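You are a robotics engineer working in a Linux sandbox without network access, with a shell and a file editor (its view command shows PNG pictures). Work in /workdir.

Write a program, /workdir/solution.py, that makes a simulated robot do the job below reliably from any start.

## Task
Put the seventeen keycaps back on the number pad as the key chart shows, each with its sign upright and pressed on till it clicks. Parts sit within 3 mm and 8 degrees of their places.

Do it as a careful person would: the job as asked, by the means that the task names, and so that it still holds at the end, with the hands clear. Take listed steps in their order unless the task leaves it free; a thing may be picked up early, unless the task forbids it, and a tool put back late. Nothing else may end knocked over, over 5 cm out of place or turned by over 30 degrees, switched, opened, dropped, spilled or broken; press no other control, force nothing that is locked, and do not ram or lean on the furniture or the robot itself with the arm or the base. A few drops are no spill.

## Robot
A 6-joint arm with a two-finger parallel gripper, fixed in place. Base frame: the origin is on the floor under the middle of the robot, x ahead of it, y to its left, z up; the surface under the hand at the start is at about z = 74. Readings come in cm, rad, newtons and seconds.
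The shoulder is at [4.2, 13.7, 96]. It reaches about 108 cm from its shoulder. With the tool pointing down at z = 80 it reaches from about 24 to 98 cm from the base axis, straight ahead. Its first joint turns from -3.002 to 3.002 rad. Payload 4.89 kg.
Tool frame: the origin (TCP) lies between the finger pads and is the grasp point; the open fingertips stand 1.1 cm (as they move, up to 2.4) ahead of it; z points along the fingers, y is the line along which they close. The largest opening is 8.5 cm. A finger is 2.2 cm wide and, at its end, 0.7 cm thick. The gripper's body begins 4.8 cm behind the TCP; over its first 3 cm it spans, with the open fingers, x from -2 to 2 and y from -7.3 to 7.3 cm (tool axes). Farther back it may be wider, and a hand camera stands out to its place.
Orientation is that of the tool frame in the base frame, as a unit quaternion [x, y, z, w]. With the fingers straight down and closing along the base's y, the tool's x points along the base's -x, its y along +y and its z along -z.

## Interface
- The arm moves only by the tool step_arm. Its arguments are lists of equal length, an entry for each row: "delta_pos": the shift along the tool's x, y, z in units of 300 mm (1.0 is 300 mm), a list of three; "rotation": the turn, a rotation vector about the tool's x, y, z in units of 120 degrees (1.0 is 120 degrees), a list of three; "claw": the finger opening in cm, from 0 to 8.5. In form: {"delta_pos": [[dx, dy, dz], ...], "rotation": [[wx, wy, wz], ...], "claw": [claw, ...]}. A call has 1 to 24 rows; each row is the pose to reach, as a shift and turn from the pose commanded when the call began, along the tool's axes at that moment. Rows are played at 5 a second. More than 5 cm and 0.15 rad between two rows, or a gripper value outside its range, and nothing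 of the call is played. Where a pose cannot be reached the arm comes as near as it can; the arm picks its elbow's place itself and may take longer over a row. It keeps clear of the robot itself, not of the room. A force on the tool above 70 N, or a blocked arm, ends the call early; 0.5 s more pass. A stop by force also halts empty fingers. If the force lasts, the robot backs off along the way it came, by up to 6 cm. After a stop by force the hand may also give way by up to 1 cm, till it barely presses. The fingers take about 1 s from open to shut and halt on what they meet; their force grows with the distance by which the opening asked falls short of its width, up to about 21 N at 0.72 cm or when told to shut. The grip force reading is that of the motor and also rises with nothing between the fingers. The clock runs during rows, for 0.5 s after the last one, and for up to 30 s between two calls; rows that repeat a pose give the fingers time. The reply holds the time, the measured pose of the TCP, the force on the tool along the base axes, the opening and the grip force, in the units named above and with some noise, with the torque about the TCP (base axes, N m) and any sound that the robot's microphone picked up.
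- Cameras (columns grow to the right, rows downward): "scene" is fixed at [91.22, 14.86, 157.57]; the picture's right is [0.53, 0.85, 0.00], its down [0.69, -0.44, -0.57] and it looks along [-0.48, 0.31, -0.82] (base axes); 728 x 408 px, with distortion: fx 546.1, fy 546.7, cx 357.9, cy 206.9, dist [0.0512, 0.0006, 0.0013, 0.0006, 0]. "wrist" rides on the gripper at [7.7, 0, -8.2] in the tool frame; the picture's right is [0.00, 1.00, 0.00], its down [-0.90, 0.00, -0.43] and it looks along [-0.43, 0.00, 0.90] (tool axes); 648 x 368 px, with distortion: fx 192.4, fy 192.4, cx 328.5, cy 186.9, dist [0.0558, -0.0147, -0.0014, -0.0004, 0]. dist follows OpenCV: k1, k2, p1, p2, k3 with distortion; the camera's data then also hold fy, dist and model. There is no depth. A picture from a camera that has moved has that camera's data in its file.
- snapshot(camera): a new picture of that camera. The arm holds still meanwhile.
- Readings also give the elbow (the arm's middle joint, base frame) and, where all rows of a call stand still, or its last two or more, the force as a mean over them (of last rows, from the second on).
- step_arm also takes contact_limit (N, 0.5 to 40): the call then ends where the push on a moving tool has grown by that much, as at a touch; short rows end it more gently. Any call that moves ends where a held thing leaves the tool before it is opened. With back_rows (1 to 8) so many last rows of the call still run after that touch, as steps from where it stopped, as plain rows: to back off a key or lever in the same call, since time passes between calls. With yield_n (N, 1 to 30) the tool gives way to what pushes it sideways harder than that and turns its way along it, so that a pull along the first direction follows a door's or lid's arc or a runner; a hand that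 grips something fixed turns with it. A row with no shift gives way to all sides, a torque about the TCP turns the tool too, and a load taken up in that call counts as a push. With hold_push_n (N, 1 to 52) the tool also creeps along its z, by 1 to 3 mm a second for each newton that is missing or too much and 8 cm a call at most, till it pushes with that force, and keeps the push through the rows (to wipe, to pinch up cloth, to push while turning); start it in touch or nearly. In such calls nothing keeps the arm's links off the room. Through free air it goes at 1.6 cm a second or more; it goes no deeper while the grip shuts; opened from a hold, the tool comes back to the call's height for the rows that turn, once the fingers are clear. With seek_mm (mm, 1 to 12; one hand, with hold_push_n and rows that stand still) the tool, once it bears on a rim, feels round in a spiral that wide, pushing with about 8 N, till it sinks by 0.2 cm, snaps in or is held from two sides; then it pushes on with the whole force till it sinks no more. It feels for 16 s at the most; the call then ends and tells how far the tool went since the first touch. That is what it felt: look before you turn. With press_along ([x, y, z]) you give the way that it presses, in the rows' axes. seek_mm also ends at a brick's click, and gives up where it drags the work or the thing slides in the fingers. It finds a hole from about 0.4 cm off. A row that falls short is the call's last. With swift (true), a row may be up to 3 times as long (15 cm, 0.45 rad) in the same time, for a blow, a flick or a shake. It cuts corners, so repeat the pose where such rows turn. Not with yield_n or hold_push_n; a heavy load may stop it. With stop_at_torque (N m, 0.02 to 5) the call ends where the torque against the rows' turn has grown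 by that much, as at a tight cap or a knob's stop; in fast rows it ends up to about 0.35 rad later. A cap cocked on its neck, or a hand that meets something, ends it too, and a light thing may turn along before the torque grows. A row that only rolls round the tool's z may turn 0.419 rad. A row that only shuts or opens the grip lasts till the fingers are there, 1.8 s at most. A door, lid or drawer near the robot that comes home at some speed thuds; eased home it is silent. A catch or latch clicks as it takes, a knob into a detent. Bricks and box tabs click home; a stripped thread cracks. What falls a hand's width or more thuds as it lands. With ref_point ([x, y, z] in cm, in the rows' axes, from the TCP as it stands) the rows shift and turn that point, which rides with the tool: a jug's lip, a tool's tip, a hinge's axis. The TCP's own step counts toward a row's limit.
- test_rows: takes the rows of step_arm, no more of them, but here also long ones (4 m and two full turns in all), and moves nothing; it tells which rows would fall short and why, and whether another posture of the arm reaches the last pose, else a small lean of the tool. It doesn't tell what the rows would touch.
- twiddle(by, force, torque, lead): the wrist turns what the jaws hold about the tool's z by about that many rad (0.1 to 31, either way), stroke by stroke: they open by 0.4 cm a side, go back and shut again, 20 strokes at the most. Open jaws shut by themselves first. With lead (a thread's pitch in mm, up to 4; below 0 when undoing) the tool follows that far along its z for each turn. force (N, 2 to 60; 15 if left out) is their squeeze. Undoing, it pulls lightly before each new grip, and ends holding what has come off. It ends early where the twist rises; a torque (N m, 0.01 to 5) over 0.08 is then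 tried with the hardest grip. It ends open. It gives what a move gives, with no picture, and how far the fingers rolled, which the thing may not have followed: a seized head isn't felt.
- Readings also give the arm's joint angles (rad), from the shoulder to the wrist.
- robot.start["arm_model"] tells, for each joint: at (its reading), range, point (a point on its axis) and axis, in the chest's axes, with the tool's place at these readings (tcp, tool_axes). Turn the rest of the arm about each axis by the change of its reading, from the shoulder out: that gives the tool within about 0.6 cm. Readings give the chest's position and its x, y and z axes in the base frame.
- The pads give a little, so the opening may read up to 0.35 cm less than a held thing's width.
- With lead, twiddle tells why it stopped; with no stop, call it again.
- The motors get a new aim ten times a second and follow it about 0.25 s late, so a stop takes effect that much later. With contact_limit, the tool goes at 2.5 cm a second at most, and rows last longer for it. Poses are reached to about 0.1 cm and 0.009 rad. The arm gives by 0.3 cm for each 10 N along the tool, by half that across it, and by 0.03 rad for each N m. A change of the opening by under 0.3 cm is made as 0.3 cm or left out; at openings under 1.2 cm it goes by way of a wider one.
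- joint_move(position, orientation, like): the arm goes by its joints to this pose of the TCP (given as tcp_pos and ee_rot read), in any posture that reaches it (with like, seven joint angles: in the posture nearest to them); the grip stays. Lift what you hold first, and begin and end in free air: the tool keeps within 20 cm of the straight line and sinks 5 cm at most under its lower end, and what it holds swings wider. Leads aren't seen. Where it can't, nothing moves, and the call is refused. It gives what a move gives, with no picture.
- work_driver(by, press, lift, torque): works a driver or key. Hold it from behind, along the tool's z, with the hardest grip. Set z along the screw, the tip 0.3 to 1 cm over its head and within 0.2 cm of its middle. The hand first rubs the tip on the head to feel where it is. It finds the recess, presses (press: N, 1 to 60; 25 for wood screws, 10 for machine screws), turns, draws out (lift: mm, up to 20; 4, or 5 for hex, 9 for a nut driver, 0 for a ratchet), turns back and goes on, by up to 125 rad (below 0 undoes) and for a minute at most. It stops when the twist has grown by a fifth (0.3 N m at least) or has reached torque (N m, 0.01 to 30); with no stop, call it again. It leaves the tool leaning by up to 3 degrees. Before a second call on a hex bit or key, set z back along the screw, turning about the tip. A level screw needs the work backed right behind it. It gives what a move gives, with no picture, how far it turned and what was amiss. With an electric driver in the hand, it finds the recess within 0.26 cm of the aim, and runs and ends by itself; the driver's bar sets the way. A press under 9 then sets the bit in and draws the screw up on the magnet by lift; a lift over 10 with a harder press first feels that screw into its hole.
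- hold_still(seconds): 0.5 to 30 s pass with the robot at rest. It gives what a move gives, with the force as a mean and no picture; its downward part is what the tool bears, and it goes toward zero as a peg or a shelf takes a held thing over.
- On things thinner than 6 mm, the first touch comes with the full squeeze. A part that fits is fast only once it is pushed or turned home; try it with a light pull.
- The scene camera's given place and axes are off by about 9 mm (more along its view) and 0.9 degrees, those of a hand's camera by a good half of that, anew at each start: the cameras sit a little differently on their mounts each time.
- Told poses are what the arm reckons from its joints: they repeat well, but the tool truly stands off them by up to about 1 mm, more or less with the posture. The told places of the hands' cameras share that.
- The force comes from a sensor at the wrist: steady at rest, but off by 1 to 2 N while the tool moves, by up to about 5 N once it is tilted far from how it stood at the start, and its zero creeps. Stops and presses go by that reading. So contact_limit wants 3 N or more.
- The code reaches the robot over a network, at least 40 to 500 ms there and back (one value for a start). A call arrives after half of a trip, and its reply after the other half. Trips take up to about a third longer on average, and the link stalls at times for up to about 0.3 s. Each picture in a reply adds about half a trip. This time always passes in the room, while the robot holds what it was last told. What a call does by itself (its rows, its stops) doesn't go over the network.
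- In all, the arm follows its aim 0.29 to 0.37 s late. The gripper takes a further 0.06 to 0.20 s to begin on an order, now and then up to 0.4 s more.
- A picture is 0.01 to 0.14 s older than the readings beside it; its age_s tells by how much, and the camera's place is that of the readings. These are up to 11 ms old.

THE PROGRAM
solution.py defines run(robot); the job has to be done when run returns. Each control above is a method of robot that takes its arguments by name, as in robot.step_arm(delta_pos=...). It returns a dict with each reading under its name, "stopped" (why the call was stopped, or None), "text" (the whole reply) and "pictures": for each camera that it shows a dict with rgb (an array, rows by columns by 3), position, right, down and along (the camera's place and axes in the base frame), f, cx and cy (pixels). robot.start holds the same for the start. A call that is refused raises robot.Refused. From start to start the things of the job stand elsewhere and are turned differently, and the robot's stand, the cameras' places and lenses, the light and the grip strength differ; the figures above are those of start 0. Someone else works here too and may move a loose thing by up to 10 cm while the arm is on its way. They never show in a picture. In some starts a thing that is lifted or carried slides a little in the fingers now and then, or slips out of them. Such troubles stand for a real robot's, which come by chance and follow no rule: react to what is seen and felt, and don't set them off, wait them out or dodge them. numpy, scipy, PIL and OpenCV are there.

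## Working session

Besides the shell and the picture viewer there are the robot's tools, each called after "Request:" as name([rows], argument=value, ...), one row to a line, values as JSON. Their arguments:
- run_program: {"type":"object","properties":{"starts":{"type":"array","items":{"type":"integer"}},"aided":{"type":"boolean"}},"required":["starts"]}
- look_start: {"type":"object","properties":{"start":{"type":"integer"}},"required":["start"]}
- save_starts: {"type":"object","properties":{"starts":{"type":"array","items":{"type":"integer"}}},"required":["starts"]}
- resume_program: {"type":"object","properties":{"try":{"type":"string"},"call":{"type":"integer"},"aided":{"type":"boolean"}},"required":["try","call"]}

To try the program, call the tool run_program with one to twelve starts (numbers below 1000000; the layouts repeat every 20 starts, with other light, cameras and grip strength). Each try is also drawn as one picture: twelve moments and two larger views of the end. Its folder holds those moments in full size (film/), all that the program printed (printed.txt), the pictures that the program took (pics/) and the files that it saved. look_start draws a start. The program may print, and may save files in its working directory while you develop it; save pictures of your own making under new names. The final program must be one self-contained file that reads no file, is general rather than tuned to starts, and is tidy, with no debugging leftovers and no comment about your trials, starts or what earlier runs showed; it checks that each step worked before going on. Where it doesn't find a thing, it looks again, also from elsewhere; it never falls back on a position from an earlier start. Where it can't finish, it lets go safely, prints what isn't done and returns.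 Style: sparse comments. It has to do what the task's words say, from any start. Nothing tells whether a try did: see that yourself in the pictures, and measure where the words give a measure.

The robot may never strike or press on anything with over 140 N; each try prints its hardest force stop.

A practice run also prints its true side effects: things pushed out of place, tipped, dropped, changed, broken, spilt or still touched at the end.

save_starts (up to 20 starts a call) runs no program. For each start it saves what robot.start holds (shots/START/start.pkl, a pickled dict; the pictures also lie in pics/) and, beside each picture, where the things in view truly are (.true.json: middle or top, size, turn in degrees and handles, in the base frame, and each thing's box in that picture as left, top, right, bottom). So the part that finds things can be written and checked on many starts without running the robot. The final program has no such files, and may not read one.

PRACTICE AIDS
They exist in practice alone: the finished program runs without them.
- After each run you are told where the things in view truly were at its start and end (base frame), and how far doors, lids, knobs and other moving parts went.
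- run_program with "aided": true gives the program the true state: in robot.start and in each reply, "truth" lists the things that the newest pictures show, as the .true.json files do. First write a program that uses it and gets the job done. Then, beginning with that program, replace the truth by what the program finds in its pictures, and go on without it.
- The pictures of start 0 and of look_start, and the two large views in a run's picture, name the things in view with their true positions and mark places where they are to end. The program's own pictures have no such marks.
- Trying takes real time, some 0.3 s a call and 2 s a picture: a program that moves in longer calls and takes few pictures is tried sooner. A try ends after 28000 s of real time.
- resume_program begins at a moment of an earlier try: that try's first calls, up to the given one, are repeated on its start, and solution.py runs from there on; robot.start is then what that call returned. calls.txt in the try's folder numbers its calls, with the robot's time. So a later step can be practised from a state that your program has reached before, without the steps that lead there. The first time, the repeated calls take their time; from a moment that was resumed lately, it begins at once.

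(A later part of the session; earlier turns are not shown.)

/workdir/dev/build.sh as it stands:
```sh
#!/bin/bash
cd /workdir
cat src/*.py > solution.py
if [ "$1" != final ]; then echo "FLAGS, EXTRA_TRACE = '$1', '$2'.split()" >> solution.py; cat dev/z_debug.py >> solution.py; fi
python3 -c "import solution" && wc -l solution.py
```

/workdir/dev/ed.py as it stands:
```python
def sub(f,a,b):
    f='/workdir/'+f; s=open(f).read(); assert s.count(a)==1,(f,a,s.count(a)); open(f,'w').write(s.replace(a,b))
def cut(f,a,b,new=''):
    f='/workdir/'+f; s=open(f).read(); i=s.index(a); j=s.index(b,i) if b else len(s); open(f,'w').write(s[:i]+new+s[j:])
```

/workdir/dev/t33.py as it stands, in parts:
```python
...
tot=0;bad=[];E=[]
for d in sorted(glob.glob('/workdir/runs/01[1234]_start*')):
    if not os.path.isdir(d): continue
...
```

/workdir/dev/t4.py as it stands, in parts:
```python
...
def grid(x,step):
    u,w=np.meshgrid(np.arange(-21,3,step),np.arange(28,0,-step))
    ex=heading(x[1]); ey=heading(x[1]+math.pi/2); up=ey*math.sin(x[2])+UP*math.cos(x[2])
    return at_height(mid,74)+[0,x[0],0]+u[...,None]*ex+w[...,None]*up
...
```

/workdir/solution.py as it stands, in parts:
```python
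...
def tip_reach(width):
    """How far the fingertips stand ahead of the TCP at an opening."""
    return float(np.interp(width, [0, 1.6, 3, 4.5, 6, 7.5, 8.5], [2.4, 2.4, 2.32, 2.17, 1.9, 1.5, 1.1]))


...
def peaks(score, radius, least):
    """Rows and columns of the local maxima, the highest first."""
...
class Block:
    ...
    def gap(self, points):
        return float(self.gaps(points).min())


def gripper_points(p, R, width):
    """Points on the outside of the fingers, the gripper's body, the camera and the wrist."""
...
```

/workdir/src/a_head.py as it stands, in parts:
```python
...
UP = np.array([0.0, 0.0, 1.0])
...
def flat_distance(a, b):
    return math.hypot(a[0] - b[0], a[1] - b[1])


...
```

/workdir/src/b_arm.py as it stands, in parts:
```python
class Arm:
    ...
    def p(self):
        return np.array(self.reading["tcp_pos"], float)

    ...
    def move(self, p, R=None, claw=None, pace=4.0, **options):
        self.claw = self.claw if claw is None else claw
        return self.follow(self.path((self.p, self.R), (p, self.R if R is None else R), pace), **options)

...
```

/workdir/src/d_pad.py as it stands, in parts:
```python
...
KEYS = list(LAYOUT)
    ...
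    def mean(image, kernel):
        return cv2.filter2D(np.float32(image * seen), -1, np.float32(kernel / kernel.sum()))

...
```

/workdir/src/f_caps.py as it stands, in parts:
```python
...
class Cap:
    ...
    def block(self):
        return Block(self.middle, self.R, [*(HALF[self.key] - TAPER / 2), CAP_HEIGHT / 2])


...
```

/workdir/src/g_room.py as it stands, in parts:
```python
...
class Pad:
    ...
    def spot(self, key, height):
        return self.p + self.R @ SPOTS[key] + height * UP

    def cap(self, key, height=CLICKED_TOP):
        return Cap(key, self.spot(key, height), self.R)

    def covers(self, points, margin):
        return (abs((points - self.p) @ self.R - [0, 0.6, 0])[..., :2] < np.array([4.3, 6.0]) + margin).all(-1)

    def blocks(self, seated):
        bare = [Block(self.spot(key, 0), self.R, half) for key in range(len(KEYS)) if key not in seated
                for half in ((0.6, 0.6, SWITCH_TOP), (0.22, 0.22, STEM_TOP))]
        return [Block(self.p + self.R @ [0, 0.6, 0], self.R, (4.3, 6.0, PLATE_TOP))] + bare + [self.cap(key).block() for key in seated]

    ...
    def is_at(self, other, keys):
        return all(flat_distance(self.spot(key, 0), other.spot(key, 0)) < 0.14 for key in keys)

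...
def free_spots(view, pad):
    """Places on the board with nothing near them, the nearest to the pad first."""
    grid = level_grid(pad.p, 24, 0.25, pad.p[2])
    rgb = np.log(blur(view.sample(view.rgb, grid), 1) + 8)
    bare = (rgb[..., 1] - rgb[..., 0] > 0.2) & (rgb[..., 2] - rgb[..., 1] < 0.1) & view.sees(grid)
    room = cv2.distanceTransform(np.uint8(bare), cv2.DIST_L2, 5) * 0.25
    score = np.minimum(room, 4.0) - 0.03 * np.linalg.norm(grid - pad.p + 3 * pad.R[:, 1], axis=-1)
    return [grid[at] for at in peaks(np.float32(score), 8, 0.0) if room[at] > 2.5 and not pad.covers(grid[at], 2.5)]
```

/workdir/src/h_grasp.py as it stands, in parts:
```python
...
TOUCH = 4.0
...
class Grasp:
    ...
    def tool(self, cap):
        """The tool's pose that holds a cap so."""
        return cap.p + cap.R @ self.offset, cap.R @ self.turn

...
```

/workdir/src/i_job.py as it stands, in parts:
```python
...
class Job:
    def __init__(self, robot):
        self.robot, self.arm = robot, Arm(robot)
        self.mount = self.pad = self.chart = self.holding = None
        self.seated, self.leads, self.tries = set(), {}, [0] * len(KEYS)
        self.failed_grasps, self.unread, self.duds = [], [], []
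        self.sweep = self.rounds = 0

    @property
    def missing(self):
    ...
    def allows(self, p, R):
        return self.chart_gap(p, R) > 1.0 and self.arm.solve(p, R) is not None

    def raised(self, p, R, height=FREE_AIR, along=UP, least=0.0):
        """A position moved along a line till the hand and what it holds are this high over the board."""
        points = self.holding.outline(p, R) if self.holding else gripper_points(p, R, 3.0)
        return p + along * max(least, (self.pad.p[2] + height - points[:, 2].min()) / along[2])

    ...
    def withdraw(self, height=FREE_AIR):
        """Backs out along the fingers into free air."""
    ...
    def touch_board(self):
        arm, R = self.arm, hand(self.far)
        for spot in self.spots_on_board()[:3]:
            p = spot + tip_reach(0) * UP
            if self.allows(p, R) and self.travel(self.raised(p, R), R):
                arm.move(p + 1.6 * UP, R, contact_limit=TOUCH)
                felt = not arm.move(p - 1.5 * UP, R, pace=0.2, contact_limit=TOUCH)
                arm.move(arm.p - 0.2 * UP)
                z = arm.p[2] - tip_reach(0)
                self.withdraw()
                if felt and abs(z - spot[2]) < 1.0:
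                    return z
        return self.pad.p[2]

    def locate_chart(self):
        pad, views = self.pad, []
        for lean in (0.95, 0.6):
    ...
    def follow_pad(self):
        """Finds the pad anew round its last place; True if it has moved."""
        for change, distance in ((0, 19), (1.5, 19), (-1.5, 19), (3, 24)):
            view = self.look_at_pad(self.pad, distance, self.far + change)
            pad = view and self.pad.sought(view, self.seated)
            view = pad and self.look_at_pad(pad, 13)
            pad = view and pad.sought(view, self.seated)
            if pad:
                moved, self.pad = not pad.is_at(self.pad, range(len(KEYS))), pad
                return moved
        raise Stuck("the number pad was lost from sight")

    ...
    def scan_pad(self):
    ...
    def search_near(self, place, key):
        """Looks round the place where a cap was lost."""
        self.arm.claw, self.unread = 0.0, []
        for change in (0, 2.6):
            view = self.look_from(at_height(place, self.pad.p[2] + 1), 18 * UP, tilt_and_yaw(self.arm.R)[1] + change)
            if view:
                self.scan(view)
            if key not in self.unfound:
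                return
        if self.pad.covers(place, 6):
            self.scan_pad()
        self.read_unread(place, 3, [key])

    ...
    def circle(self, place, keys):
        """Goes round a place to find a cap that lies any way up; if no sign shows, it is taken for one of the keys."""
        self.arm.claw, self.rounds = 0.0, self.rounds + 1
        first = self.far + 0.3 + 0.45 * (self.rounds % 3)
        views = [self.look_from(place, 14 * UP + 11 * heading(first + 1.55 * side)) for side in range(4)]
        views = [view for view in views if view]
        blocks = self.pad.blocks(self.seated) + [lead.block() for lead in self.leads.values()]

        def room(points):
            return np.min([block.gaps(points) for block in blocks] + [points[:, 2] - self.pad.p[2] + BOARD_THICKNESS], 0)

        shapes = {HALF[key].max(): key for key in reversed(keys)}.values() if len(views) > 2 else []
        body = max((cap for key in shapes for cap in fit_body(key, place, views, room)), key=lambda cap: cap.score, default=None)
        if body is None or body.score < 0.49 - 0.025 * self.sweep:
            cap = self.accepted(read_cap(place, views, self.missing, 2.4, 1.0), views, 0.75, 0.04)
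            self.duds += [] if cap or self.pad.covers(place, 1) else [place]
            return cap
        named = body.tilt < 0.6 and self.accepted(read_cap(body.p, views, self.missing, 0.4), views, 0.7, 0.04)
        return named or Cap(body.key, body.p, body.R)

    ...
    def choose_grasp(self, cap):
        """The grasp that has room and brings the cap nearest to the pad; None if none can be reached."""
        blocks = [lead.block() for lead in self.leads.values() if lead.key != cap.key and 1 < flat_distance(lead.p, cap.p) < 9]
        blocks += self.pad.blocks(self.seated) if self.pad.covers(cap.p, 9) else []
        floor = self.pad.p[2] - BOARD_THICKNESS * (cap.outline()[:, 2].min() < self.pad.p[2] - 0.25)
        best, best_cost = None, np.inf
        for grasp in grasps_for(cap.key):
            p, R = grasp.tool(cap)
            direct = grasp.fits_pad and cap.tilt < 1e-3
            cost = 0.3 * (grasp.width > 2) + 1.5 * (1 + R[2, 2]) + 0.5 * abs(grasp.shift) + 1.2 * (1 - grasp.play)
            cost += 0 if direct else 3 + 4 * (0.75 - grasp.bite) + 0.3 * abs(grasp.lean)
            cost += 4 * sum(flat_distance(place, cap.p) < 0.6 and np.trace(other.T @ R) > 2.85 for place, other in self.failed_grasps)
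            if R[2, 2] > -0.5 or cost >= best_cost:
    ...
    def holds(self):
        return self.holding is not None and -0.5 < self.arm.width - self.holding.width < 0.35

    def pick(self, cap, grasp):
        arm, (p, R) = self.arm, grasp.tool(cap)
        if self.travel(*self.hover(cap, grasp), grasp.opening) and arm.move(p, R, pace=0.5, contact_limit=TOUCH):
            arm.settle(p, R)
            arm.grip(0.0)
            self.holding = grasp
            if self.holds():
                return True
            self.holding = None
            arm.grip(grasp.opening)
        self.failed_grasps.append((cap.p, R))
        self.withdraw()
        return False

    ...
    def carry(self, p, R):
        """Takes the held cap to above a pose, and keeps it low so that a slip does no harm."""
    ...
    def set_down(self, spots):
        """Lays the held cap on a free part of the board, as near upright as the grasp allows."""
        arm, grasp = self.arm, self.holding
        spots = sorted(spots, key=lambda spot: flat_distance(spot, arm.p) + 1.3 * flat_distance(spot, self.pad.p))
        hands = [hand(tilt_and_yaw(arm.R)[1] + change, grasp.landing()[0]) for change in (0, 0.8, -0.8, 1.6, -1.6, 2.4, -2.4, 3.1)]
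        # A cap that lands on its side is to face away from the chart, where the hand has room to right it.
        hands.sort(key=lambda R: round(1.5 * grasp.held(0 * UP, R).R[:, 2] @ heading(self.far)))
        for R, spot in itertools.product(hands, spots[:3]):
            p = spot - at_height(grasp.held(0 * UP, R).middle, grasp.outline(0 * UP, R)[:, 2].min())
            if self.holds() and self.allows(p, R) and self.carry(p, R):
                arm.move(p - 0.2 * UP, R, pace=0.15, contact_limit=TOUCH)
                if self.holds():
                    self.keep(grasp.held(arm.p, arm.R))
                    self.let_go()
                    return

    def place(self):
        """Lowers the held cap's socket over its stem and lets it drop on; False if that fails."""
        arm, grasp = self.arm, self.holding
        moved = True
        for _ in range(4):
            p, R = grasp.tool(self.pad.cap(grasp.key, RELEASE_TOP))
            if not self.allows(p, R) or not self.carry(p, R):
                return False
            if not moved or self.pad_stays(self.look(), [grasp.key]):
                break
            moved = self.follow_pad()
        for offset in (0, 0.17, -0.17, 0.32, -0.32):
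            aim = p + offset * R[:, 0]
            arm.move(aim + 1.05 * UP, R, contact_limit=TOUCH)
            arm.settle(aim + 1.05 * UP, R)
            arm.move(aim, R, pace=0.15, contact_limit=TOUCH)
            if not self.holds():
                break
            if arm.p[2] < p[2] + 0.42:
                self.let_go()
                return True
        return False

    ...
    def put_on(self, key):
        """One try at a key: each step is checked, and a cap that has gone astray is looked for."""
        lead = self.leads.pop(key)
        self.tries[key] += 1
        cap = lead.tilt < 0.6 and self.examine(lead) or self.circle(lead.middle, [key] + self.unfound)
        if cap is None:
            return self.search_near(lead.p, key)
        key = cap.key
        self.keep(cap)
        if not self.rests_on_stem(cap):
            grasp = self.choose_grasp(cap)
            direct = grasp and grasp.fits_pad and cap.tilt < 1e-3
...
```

```bash
cd /workdir && sed -i 's/01\[1234\]/01[234]/' dev/t33.py && python3 dev/t33.py
```

```text
012_start0 16 true-believed [-0.01 -0.  ] held-tcp [-0.01 -0.01] net [-0.  0.] max 0.17
012_start1 16 true-believed [0.01 0.  ] held-tcp [-0.03  0.01] net [ 0.04 -0.01] max 0.18
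012_start10 16 true-believed [ 0.04 -0.01] held-tcp [ 0.   -0.04] net [0.04 0.02] max 0.16
012_start13 16 true-believed [0.05 0.02] held-tcp [ 0.02 -0.  ] net [0.03 0.02] max 0.14
012_start16 16 true-believed [0.05 0.01] held-tcp [ 0.04 -0.  ] net [0.01 0.01] max 0.1
012_start5 15 true-believed [ 0.04 -0.04] held-tcp [ 0.03 -0.05] net [0.01 0.01] max 0.1
013_start12 16 true-believed [-0.01  0.02] held-tcp [ 0.02 -0.01] net [-0.02  0.03] max 0.1
013_start17 6 true-believed [0.03 0.06] held-tcp [-0.06  0.04] net [0.1  0.02] max 0.23
013_start19 7 true-believed [-0.06  0.01] held-tcp [-0.06  0.02] net [-0. -0.] max 0.15
013_start2 16 true-believed [0.01 0.06] held-tcp [-0.03  0.05] net [0.04 0.01] max 0.11
013_start3 12 true-believed [ 0.09 -0.01] held-tcp [ 0.02 -0.06] net [0.06 0.05] max 0.19
013_start4 16 true-believed [0.02 0.  ] held-tcp [ 0.03 -0.  ] net [-0.01  0.01] max 0.13
013_start6 12 true-believed [-0.01 -0.01] held-tcp [-0.04  0.  ] net [ 0.04 -0.01] max 0.17
013_start9 16 true-believed [ 0.08 -0.02] held-tcp [ 0.06 -0.02] net [ 0.02 -0.  ] max 0.13
014_start11 16 true-believed [-0.03  0.03] held-tcp [-0.09  0.01] net [0.05 0.02] max 0.16
014_start14 16 true-believed [0.02 0.02] held-tcp [ 0. -0.] net [0.01 0.02] max 0.1
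014_start15 15 true-believed [-0.02 -0.03] held-tcp [-0.03 -0.02] net [ 0.01 -0.01] max 0.14
014_start18 15 true-believed [-0.06 -0.01] held-tcp [-0.07 -0.02] net [0.02 0.02] max 0.16
014_start37 16 true-believed [-0.02 -0.05] held-tcp [ 0.01 -0.05] net [-0.03 -0.  ] max 0.19
014_start5 16 true-believed [ 0.05 -0.03] held-tcp [ 0.02 -0.04] net [0.02 0.  ] max 0.11
014_start7 16 true-believed [-0.06  0.02] held-tcp [-0.09  0.02] net [ 0.02 -0.  ] max 0.12
014_start8 15 true-believed [0.03 0.01] held-tcp [0.01 0.01] net [0.02 0.  ] max 0.1
348 30
('012_start0', 128, 'v30 truth plus keycap [52.9, 51.8, 77.3] 0.0 0 [76.7, 77.9]')
('012_start0', 423, 'v73 truth enter keycap [52.9, 47.9, 77.3] -1.0 0 [76.7, 77.9]')
('012_start0', 613, 'v98 truth slash keycap [49.1, 54.6, 77.3] 1.0 0 [76.7, 77.9]')
('012_start1', 164, 'v34 truth zero keycap [43.1, 52.0, 77.3] 0.0 0 [76.7, 77.9]')
('012_start1', 502, 'v75 truth enter keycap [47.9, 53.0, 77.3] 1.0 0 [76.7, 77.9]')
('012_start10', 255, 'v45 truth enter keycap [57.9, 57.9, 77.3] 0.0 0 [76.7, 77.9]')
('012_start13', 259, 'v49 truth enter keycap [62.9, 52.9, 77.3] 0.0 0 [76.7, 77.9]')
('012_start13', 508, 'v79 truth zero keycap [58.2, 52.0, 77.3] 0.0 0 [76.7, 77.9]')
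('012_start5', 58, 'v22 truth enter keycap [52.9, 47.9, 77.3] 0.0 0 [76.7, 77.9]')
('013_start12', 693, 'v114 truth enter keycap [17.9, 73.0, 77.3] 1.0 0 [76.7, 77.9]')
('013_start12', 843, 'v143 truth plus keycap [17.9, 76.8, 77.3] 0.0 0 [76.7, 77.9]')
('013_start17', 350, 'v84 truth six keycap [56.0, 55.7, 77.4] 4.0 22 [76.4, 78.4]')
('013_start17', 624, 'v130 truth minus keycap [57.9, 59.5, 77.5] -7.0 30 [76.3, 78.6]')
('013_start19', 475, 'v132 truth enter keycap [47.9, 47.9, 77.3] 2.0 0 [76.7, 77.9]')
('013_start2', 846, 'v136 truth zero keycap [48.1, 47.0, 77.3] 0.0 0 [76.7, 77.9]')
('013_start3', 758, 'v136 truth three keycap [51.1, 58.9, 77.3] -2.0 0 [76.7, 77.9]')
('013_start3', 879, 'v161 truth enter keycap [52.9, 57.9, 77.5] -2.0 22 [76.3, 78.7]')
('013_start3', 1003, 'v186 truth zero keycap [48.3, 57.0, 77.3] 1.0 0 [76.7, 77.9]')
('013_start4', 660, 'v120 truth plus keycap [42.9, 56.8, 77.3] 0.0 0 [76.7, 77.9]')
('013_start4', 919, 'v172 truth enter keycap [42.9, 52.9, 77.3] -1.0 0 [76.7, 77.9]')
('013_start6', 418, 'v113 truth zero keycap [46.9, -62.0, 77.3] 180.0 0 [76.7, 77.9]')
('013_start9', 343, 'v64 truth zero keycap [18.1, 67.0, 77.3] 0.0 0 [76.7, 77.9]')
('013_start9', 658, 'v117 truth plus keycap [22.9, 71.8, 77.3] -1.0 0 [76.7, 77.9]')
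('014_start15', 722, 'v176 truth minus keycap [74.5, -22.8, 77.4] -90.0 24 [76.4, 78.4]')
('014_start15', 950, 'v217 truth enter keycap [68.1, -23.6, 77.3] -88.0 0 [76.7, 77.9]')
('014_start18', 326, 'v74 truth enter keycap [57.9, 52.9, 77.3] -1.0 0 [76.7, 77.9]')
('014_start37', 611, 'v117 truth plus keycap [57.8, 56.7, 77.3] -2.0 0 [76.7, 77.9]')
('014_start37', 780, 'v147 truth enter keycap [57.8, 53.0, 77.3] 0.0 0 [76.7, 77.9]')
('014_start7', 184, 'v54 truth enter keycap [47.9, 47.9, 77.3] -1.0 0 [76.7, 77.9]')
('014_start8', 704, 'v137 truth zero keycap [43.1, 52.0, 77.3] 0.0 0 [76.7, 77.9]')
```

```bash
cd /workdir && for s in 8 ; do grep -B5 'pick-> False' runs/014_start$s/trace.txt | grep -v 'read_cap\|choose_gr\|examine' | cut -c1-140 | head -32; done; for f in runs/012_*/trace.txt runs/014_*/trace.txt; do echo -n "$(grep -c 'pick-> False' $f) "; done
```

```text
  pick  <2 [38.01 49.61 75.51] tilt 0 yaw 24.6 s 0.98/0> <G 2 w 2.80 lean 0.00 bite 0.40 shift 0.0 land [0.000 0.000]>
    c187 t455 [38.02 49.65 80.62] F [0.2, -0.6, -0.7] w 2.81 
    c188 t458 [38.01 49.58 77.73] F [0.4, -1.2, -0.1] w 2.81 stopped in row 8: the force on the tool changed by as much a
    c189 t459 [38.02 49.59 80.63] F [0.7, -0.7, 0.0] w 2.81 
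  pick-> False
--
  pick  <8 [52.21 62.68 75.48] tilt 0 yaw -153.1 s 0.97/0> <G 8 w 2.80 lean 0.00 bite 0.40 shift 0.0 land [0.000 0.000]>
    c238 t562 [52.27 62.64 80.71] F [0.4, -0.5, 0.0] w 2.81 
    c239 t565 [52.22 62.7  77.64] F [0.0, -1.0, 0.7] w 2.81 stopped in row 8: the force on the tool changed by as much a
    c240 t567 [52.22 62.69 80.62] F [0.8, -0.5, -0.4] w 2.81 
  pick-> False
--
    c300 t694 [40.18 66.12 77.55] F [0.0, -0.2, -0.3] w 2.81 
    c301 t695 [40.27 66.08 77.56] F [0.5, -0.5, -0.6] w 2.81 
    c302 t697 [40.27 66.08 77.55] F [1.0, -1.0, -0.3] w 0.0 
    c303 t700 [40.27 66.08 77.55] F [0.3, -0.5, -0.1] w 2.81 
    c304 t701 [40.26 66.06 80.65] F [0.1, -1.2, -0.8] w 2.81 
  pick-> False
--
  pick  <7 [37.34 56.38 74.37] tilt 178 yaw 138.7 s 0.00/0> <G 7 w 2.80 lean -2.35 bite 0.75 shift -0.4 land [-0.692 1.000]>
    c696 t1603 [38.43 59.48 83.72] F [1.6, -0.5, 0.8] w 2.81 
    c697 t1606 [32.74 58.62 80.82] F [0.5, 0.0, 1.0] w 2.81 
    c698 t1609 [35.53 57.18 77.57] F [0.1, -0.5, 2.3] w 2.81 stopped in row 12: the force on the tool changed by as much 
    c699 t1611 [32.75 58.53 80.83] F [0.1, -0.6, 0.8] w 2.81 
  pick-> False
--
  v165 truth seven keycap [37.4, 56.4, 75.1] 151.0 180 [74.5, 75.6]
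  pick  <7 [37.37 56.36 74.37] tilt 179 yaw 68.8 s 0.00/0> <G 7 w 2.80 lean -2.35 bite 0.75 shift -0.4 land [-0.692 1.000]>
    c710 t1643 [41.97 53.43 80.8 ] F [1.6, -0.9, 0.8] w 2.81 
    c711 t1646 [39.74 54.85 78.22] F [1.3, -1.3, 1.2] w 2.81 stopped in row 10: the force on the tool changed by as much 
    c712 t1648 [42.   53.44 80.75] F [1.6, -1.0, 0.4] w 2.81 
  pick-> False
0 0 0 0 1 0 0 0 3 1 0 7 3 7 
```

```bash
cd /workdir && grep -h 'c188 \|c239 ' runs/014_start8/trace.txt | cut -c1-100; sed -n '188p;239p' runs/014_start8/calls.txt | cut -c1-300; sed -n 338,352p runs/014_start8/trace.txt | cut -c1-200; for s in 012_start16 014_start37 014_start5 014_start7; do grep -B4 'pick-> False' runs/$s/trace.txt | grep 'stopped\|pick ' | cut -c1-130; done
```

```text
    c188 t458 [38.01 49.58 77.73] F [0.4, -1.2, -0.1] w 2.81 stopped in row 8: the force on the tool
    c239 t565 [52.22 62.7  77.64] F [0.0, -1.0, 0.7] w 2.81 stopped in row 8: the force on the tool 
188 457.9 s step_arm
239 565.1 s step_arm
  press-> True
put_on  6
  circle  [39.9  66.34 74.9 ] [6 6]
    v69 truth nine keycap [40.2, 66.1, 75.1] 60.0 0 [74.5, 75.6]
    v70 truth nine keycap [40.2, 66.1, 75.1] 60.0 0 [74.5, 75.6]
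    v71 truth nine keycap [40.2, 66.1, 75.1] 60.0 0 [74.5, 75.6]
    v72 truth nine keycap [40.2, 66.1, 75.1] 60.0 0 [74.5, 75.6]
    fit_body-> [<9 [40.21 66.09 75.52] tilt 1 yaw -29.2 s 0.69/0> <9 [40.21 66.08 75.53] tilt 1 yaw 60.8 s 0.69/0> <9 [40.21 66.09 75.51] tilt 1 yaw 60.7 s 0.69/0>] <- 6 [39.9  66.34 74.9 ]
    read_cap-> [<9 [40.24 66.08 75.57] tilt 3 yaw 60.3 s 0.90/4> <6 [39.85 66.28 75.55] tilt 2 yaw -120.8 s 0.73/4> <8 [39.86 66.29 75.55] tilt 3 yaw -120.4 s 0.66/4>] <- [40.21 66.09 75.52] [v69 v70 
  circle-> <9 [40.23 66.08 75.57] tilt 0 yaw 60.0 s 0.90/0>
  choose_grasp-> <G 9 w 2.80 lean 0.00 bite 0.40 shift 0.0 land [0.000 0.000]> <-  <9 [40.23 66.08 75.57] tilt 0 yaw 60.0 s 0.90/0>
  pick  <9 [40.23 66.08 75.57] tilt 0 yaw 60.0 s 0.90/0> <G 9 w 2.80 lean 0.00 bite 0.40 shift 0.0 land [0.000 0.000]>
    c298 t686 [42.28 66.33 81.92] F [0.5, -1.2, 0.6] w 2.81 
    c299 t691 [40.2  66.1  80.66] F [1.4, -1.0, -0.5] w 2.81 
    c300 t694 [40.18 66.12 77.55] F [0.0, -0.2, -0.3] w 2.81 
    c449 t854 [73.48 64.77 77.05] F [-0.3, -0.6, 1.1] w 2.81 stopped in row 10: the force on the tool changed by as much 
  pick  <1 [48.71 47.53 76.83] tilt 143 yaw 2.0 s 0.00/0> <G 1 w 2.80 lean -2.60 bite 0.50 shift 0.4 land [-0.850 1.092]>
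    c284 t635 [48.31 49.13 79.89] F [-1.2, 0.3, -1.0] w 2.81 stopped in row 6: the force on the tool changed by as much a
  pick  <1 [48.67 47.54 76.88] tilt 143 yaw 92.3 s 0.00/0> <G 1 w 2.80 lean 2.10 bite 0.75 shift 0.0 land [0.442 1.000]>
    c297 t666 [47.44 49.01 79.58] F [0.3, 0.3, -0.5] w 2.81 stopped in row 8: the force on the tool changed by as much a
  pick  <+ [44.69 58.84 75.66] tilt 0 yaw -99.4 s 0.88/0> <G + w 2.80 lean 0.00 bite 0.40 shift 0.0 land [0.000 0.000]>
    c418 t918 [44.68 58.85 78.43] F [0.1, 0.7, 1.0] w 2.81 stopped in row 8: the force on the tool changed by as much a
  pick  <+ [44.69 58.79 75.73] tilt 0 yaw -98.8 s 0.87/0> <G + w 2.80 lean 0.00 bite 0.40 shift 0.0 land [0.000 0.000]>
    c426 t934 [44.72 58.81 78.44] F [0.1, 0.7, 1.0] w 2.81 stopped in row 8: the force on the tool changed by as much a
  pick  <7 [43.46 43.94 75.33] tilt 95 yaw 50.0 s 0.00/0> <G 7 w 2.80 lean -0.85 bite 0.75 shift 0.0 land [-0.850 0.067]>
    c899 t1927 [44.81 42.73 77.69] F [-1.1, -2.7, -0.6] w 2.81 stopped in row 12: the force on the tool changed by as much 
    c913 t1961 [44.92 42.58 77.47] F [-1.4, -2.6, -1.5] w 2.81 stopped in row 15: the force on the tool changed by as much 
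  pick  <1 [43.27 47.89 75.3 ] tilt 95 yaw 17.5 s 0.00/0> <G 1 w 2.80 lean -1.10 bite 0.50 shift -0.4 land [-0.850 0.250]>
    c1093 t2326 [43.54 47.04 78.38] F [1.3, -1.3, 0.2] w 2.81 stopped in row 9: the force on the tool changed by as much a
  pick  <* [52.41 52.85 75.59] tilt 0 yaw -2.0 s 0.91/0> <G * w 2.80 lean 0.00 bite 0.40 shift 0.0 land [0.000 0.000]>
    c638 t1235 [52.39 52.79 77.75] F [-0.4, -0.6, 1.8] w 2.81 stopped in row 8: the force on the tool changed by as much a
  pick  <5 [44.17 51.1  76.69] tilt 166 yaw -18.3 s 0.00/0> <G 5 w 2.80 lean -2.85 bite 0.20 shift -0.4 land [0.292 2.000]>
    c998 t2052 [45.35 50.28 80.57] F [1.7, -1.2, 2.6] w 2.81 stopped in row 7: the force on the tool changed by as much a
    c1082 t2263 [44.77 50.08 80.61] F [0.1, -0.1, 2.0] w 2.81 stopped in row 6: the force on the tool changed by as much a
```

```bash
cd /workdir && cat > /tmp/e.py <<'E'
exec(open('/workdir/dev/ed.py').read())
J='src/i_job.py'; G='src/g_room.py'
sub(J,"""        self.sweep = self.rounds = 0
""","""        self.sweep = self.rounds = 0
        self.jostled = False
""")
sub(J,"""                arm.move(p + 1.6 * UP, R, contact_limit=TOUCH)
                felt = not arm.move(p - 1.5 * UP, R, pace=0.2, contact_limit=TOUCH)
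                arm.move(arm.p - 0.2 * UP)
                z = arm.p[2] - tip_reach(0)
                self.withdraw()
                if felt and abs(z - spot[2]) < 1.0:
                    return z
""","""                arm.move(p + 1.6 * UP, R, contact_limit=TOUCH)
                felt = []
                for _ in range(2):
                    if not arm.move(p - 1.5 * UP, R, pace=0.2, contact_limit=TOUCH):
                        arm.move(arm.p - 0.2 * UP)
                        felt.append(arm.p[2] - tip_reach(0))
                    arm.move(arm.p + 0.9 * UP)
                self.withdraw()
                if len(felt) == 2 and np.ptp(felt) < 0.15 and abs(felt[0] - spot[2]) < 1.0:
                    return np.mean(felt)
""")
sub(J,"""                moved, self.pad = not pad.is_at(self.pad, range(len(KEYS))), pad
""","""                moved = not pad.is_at(self.pad, range(len(KEYS)))
                self.pad, self.jostled = pad, False
""")
sub(J,"""        if self.pad.covers(place, 6):
            self.scan_pad()
""","""        if self.pad.covers(place, 6):
            self.scan_pad()
""")
sub(J,"""        arm, (p, R) = self.arm, grasp.tool(cap)
""","""        arm, (p, R) = self.arm, grasp.tool(cap)
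        self.jostled |= self.pad.covers(cap.p, 2.5)
""")
sub(J,"""        lead = self.leads.pop(key)
""","""        if self.jostled:
            self.arm.claw = 0.0
            self.follow_pad()
        lead = self.leads.pop(key)
""")
sub(J,"for offset in (0, 0.17, -0.17, 0.32, -0.32):","for offset in (0, 0, 0.17, -0.17, 0.32, -0.32):")
sub(J,"""        blocks = self.pad.blocks(self.seated) + [lead.block() for lead in self.leads.values()]

        def room""","""        blocks = self.obstacles(place)

        def room""")
sub(J,"""        blocks = [lead.block() for lead in self.leads.values() if lead.key != cap.key and 1 < flat_distance(lead.p, cap.p) < 9]
        blocks += self.pad.blocks(self.seated) if self.pad.covers(cap.p, 9) else []
""","""        blocks = self.obstacles(cap.p)
""")
sub(J,"""    def raised(self""",'''    def obstacles(self, place):
        """The pad and the loose caps round a place."""
        caps = [lead.block() for lead in self.leads.values() if 1 < flat_distance(lead.p, place) < 9]
        return caps + (self.pad.blocks(self.seated) if self.pad.covers(place, 9) else [])

    def raised(self''')
sub(J,"""            if self.holds() and self.allows(p, R) and self.carry(p, R):
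""","""            clear = all(block.gap(gripper_points(p, R, grasp.width + 0.75)) > 0.5 for block in self.obstacles(spot))
            if self.holds() and clear and self.allows(p, R) and self.carry(p, R):
""")
sub(J,"itertools.product(hands, spots[:3])","itertools.product(hands, spots[:4])")
sub(G,"""    return [grid[at] for at in peaks(np.float32(score), 8, 0.0) if room[at] > 2.5 and not pad.covers(grid[at], 2.5)]
""","""    spots = [at for at in peaks(np.float32(score), 8, 0.0) if room[at] > 2.5 and not pad.covers(grid[at], 2.5)]
    roomy = [at for at in spots if room[at] > 3.3]
    return [grid[at] for at in (roomy if len(roomy) > 1 else spots)]
""")
E
python3 /tmp/e.py; grep -n "def choose_grasp" -A8 src/i_job.py; grep -n "def follow_pad" -A14 src/i_job.py
```

```text
353:    def choose_grasp(self, cap):
354-        """The grasp that has room and brings the cap nearest to the pad; None if none can be reached."""
355-        blocks = self.obstacles(cap.p)
356-        floor = self.pad.p[2] - BOARD_THICKNESS * (cap.outline()[:, 2].min() < self.pad.p[2] - 0.25)
357-        best, best_cost = None, np.inf
358-        for grasp in grasps_for(cap.key):
359-            p, R = grasp.tool(cap)
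360-            direct = grasp.fits_pad and cap.tilt < 1e-3
361-            cost = 0.3 * (grasp.width > 2) + 1.5 * (1 + R[2, 2]) + 0.5 * abs(grasp.shift) + 1.2 * (1 - grasp.play)
184:    def follow_pad(self):
185-        """Finds the pad anew round its last place; True if it has moved."""
186-        for change, distance in ((0, 19), (1.5, 19), (-1.5, 19), (3, 24)):
187-            view = self.look_at_pad(self.pad, distance, self.far + change)
188-            pad = view and self.pad.sought(view, self.seated)
189-            view = pad and self.look_at_pad(pad, 13)
190-            pad = view and pad.sought(view, self.seated)
191-            if pad:
192-                moved = not pad.is_at(self.pad, range(len(KEYS)))
193-                self.pad, self.jostled = pad, False
194-                return moved
195-        raise Stuck("the number pad was lost from sight")
196-
197-    def pad_stays(self, view, keys=range(len(KEYS))):
198-        pad, agreeing, others = self.pad.sighted(view, self.seated)
```

```bash
cd /workdir && cat > /tmp/e.py <<'E'
exec(open('/workdir/dev/ed.py').read())
J='src/i_job.py'
sub(J,"if 1 < flat_distance(lead.p, place) < 9]","if 1 < flat_distance(lead.middle, place) < 9]")
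sub(J,"blocks = self.obstacles(cap.p)","blocks = self.obstacles(cap.middle)")
E
python3 /tmp/e.py; dev/build.sh drop
```

```text
1667 solution.py
```

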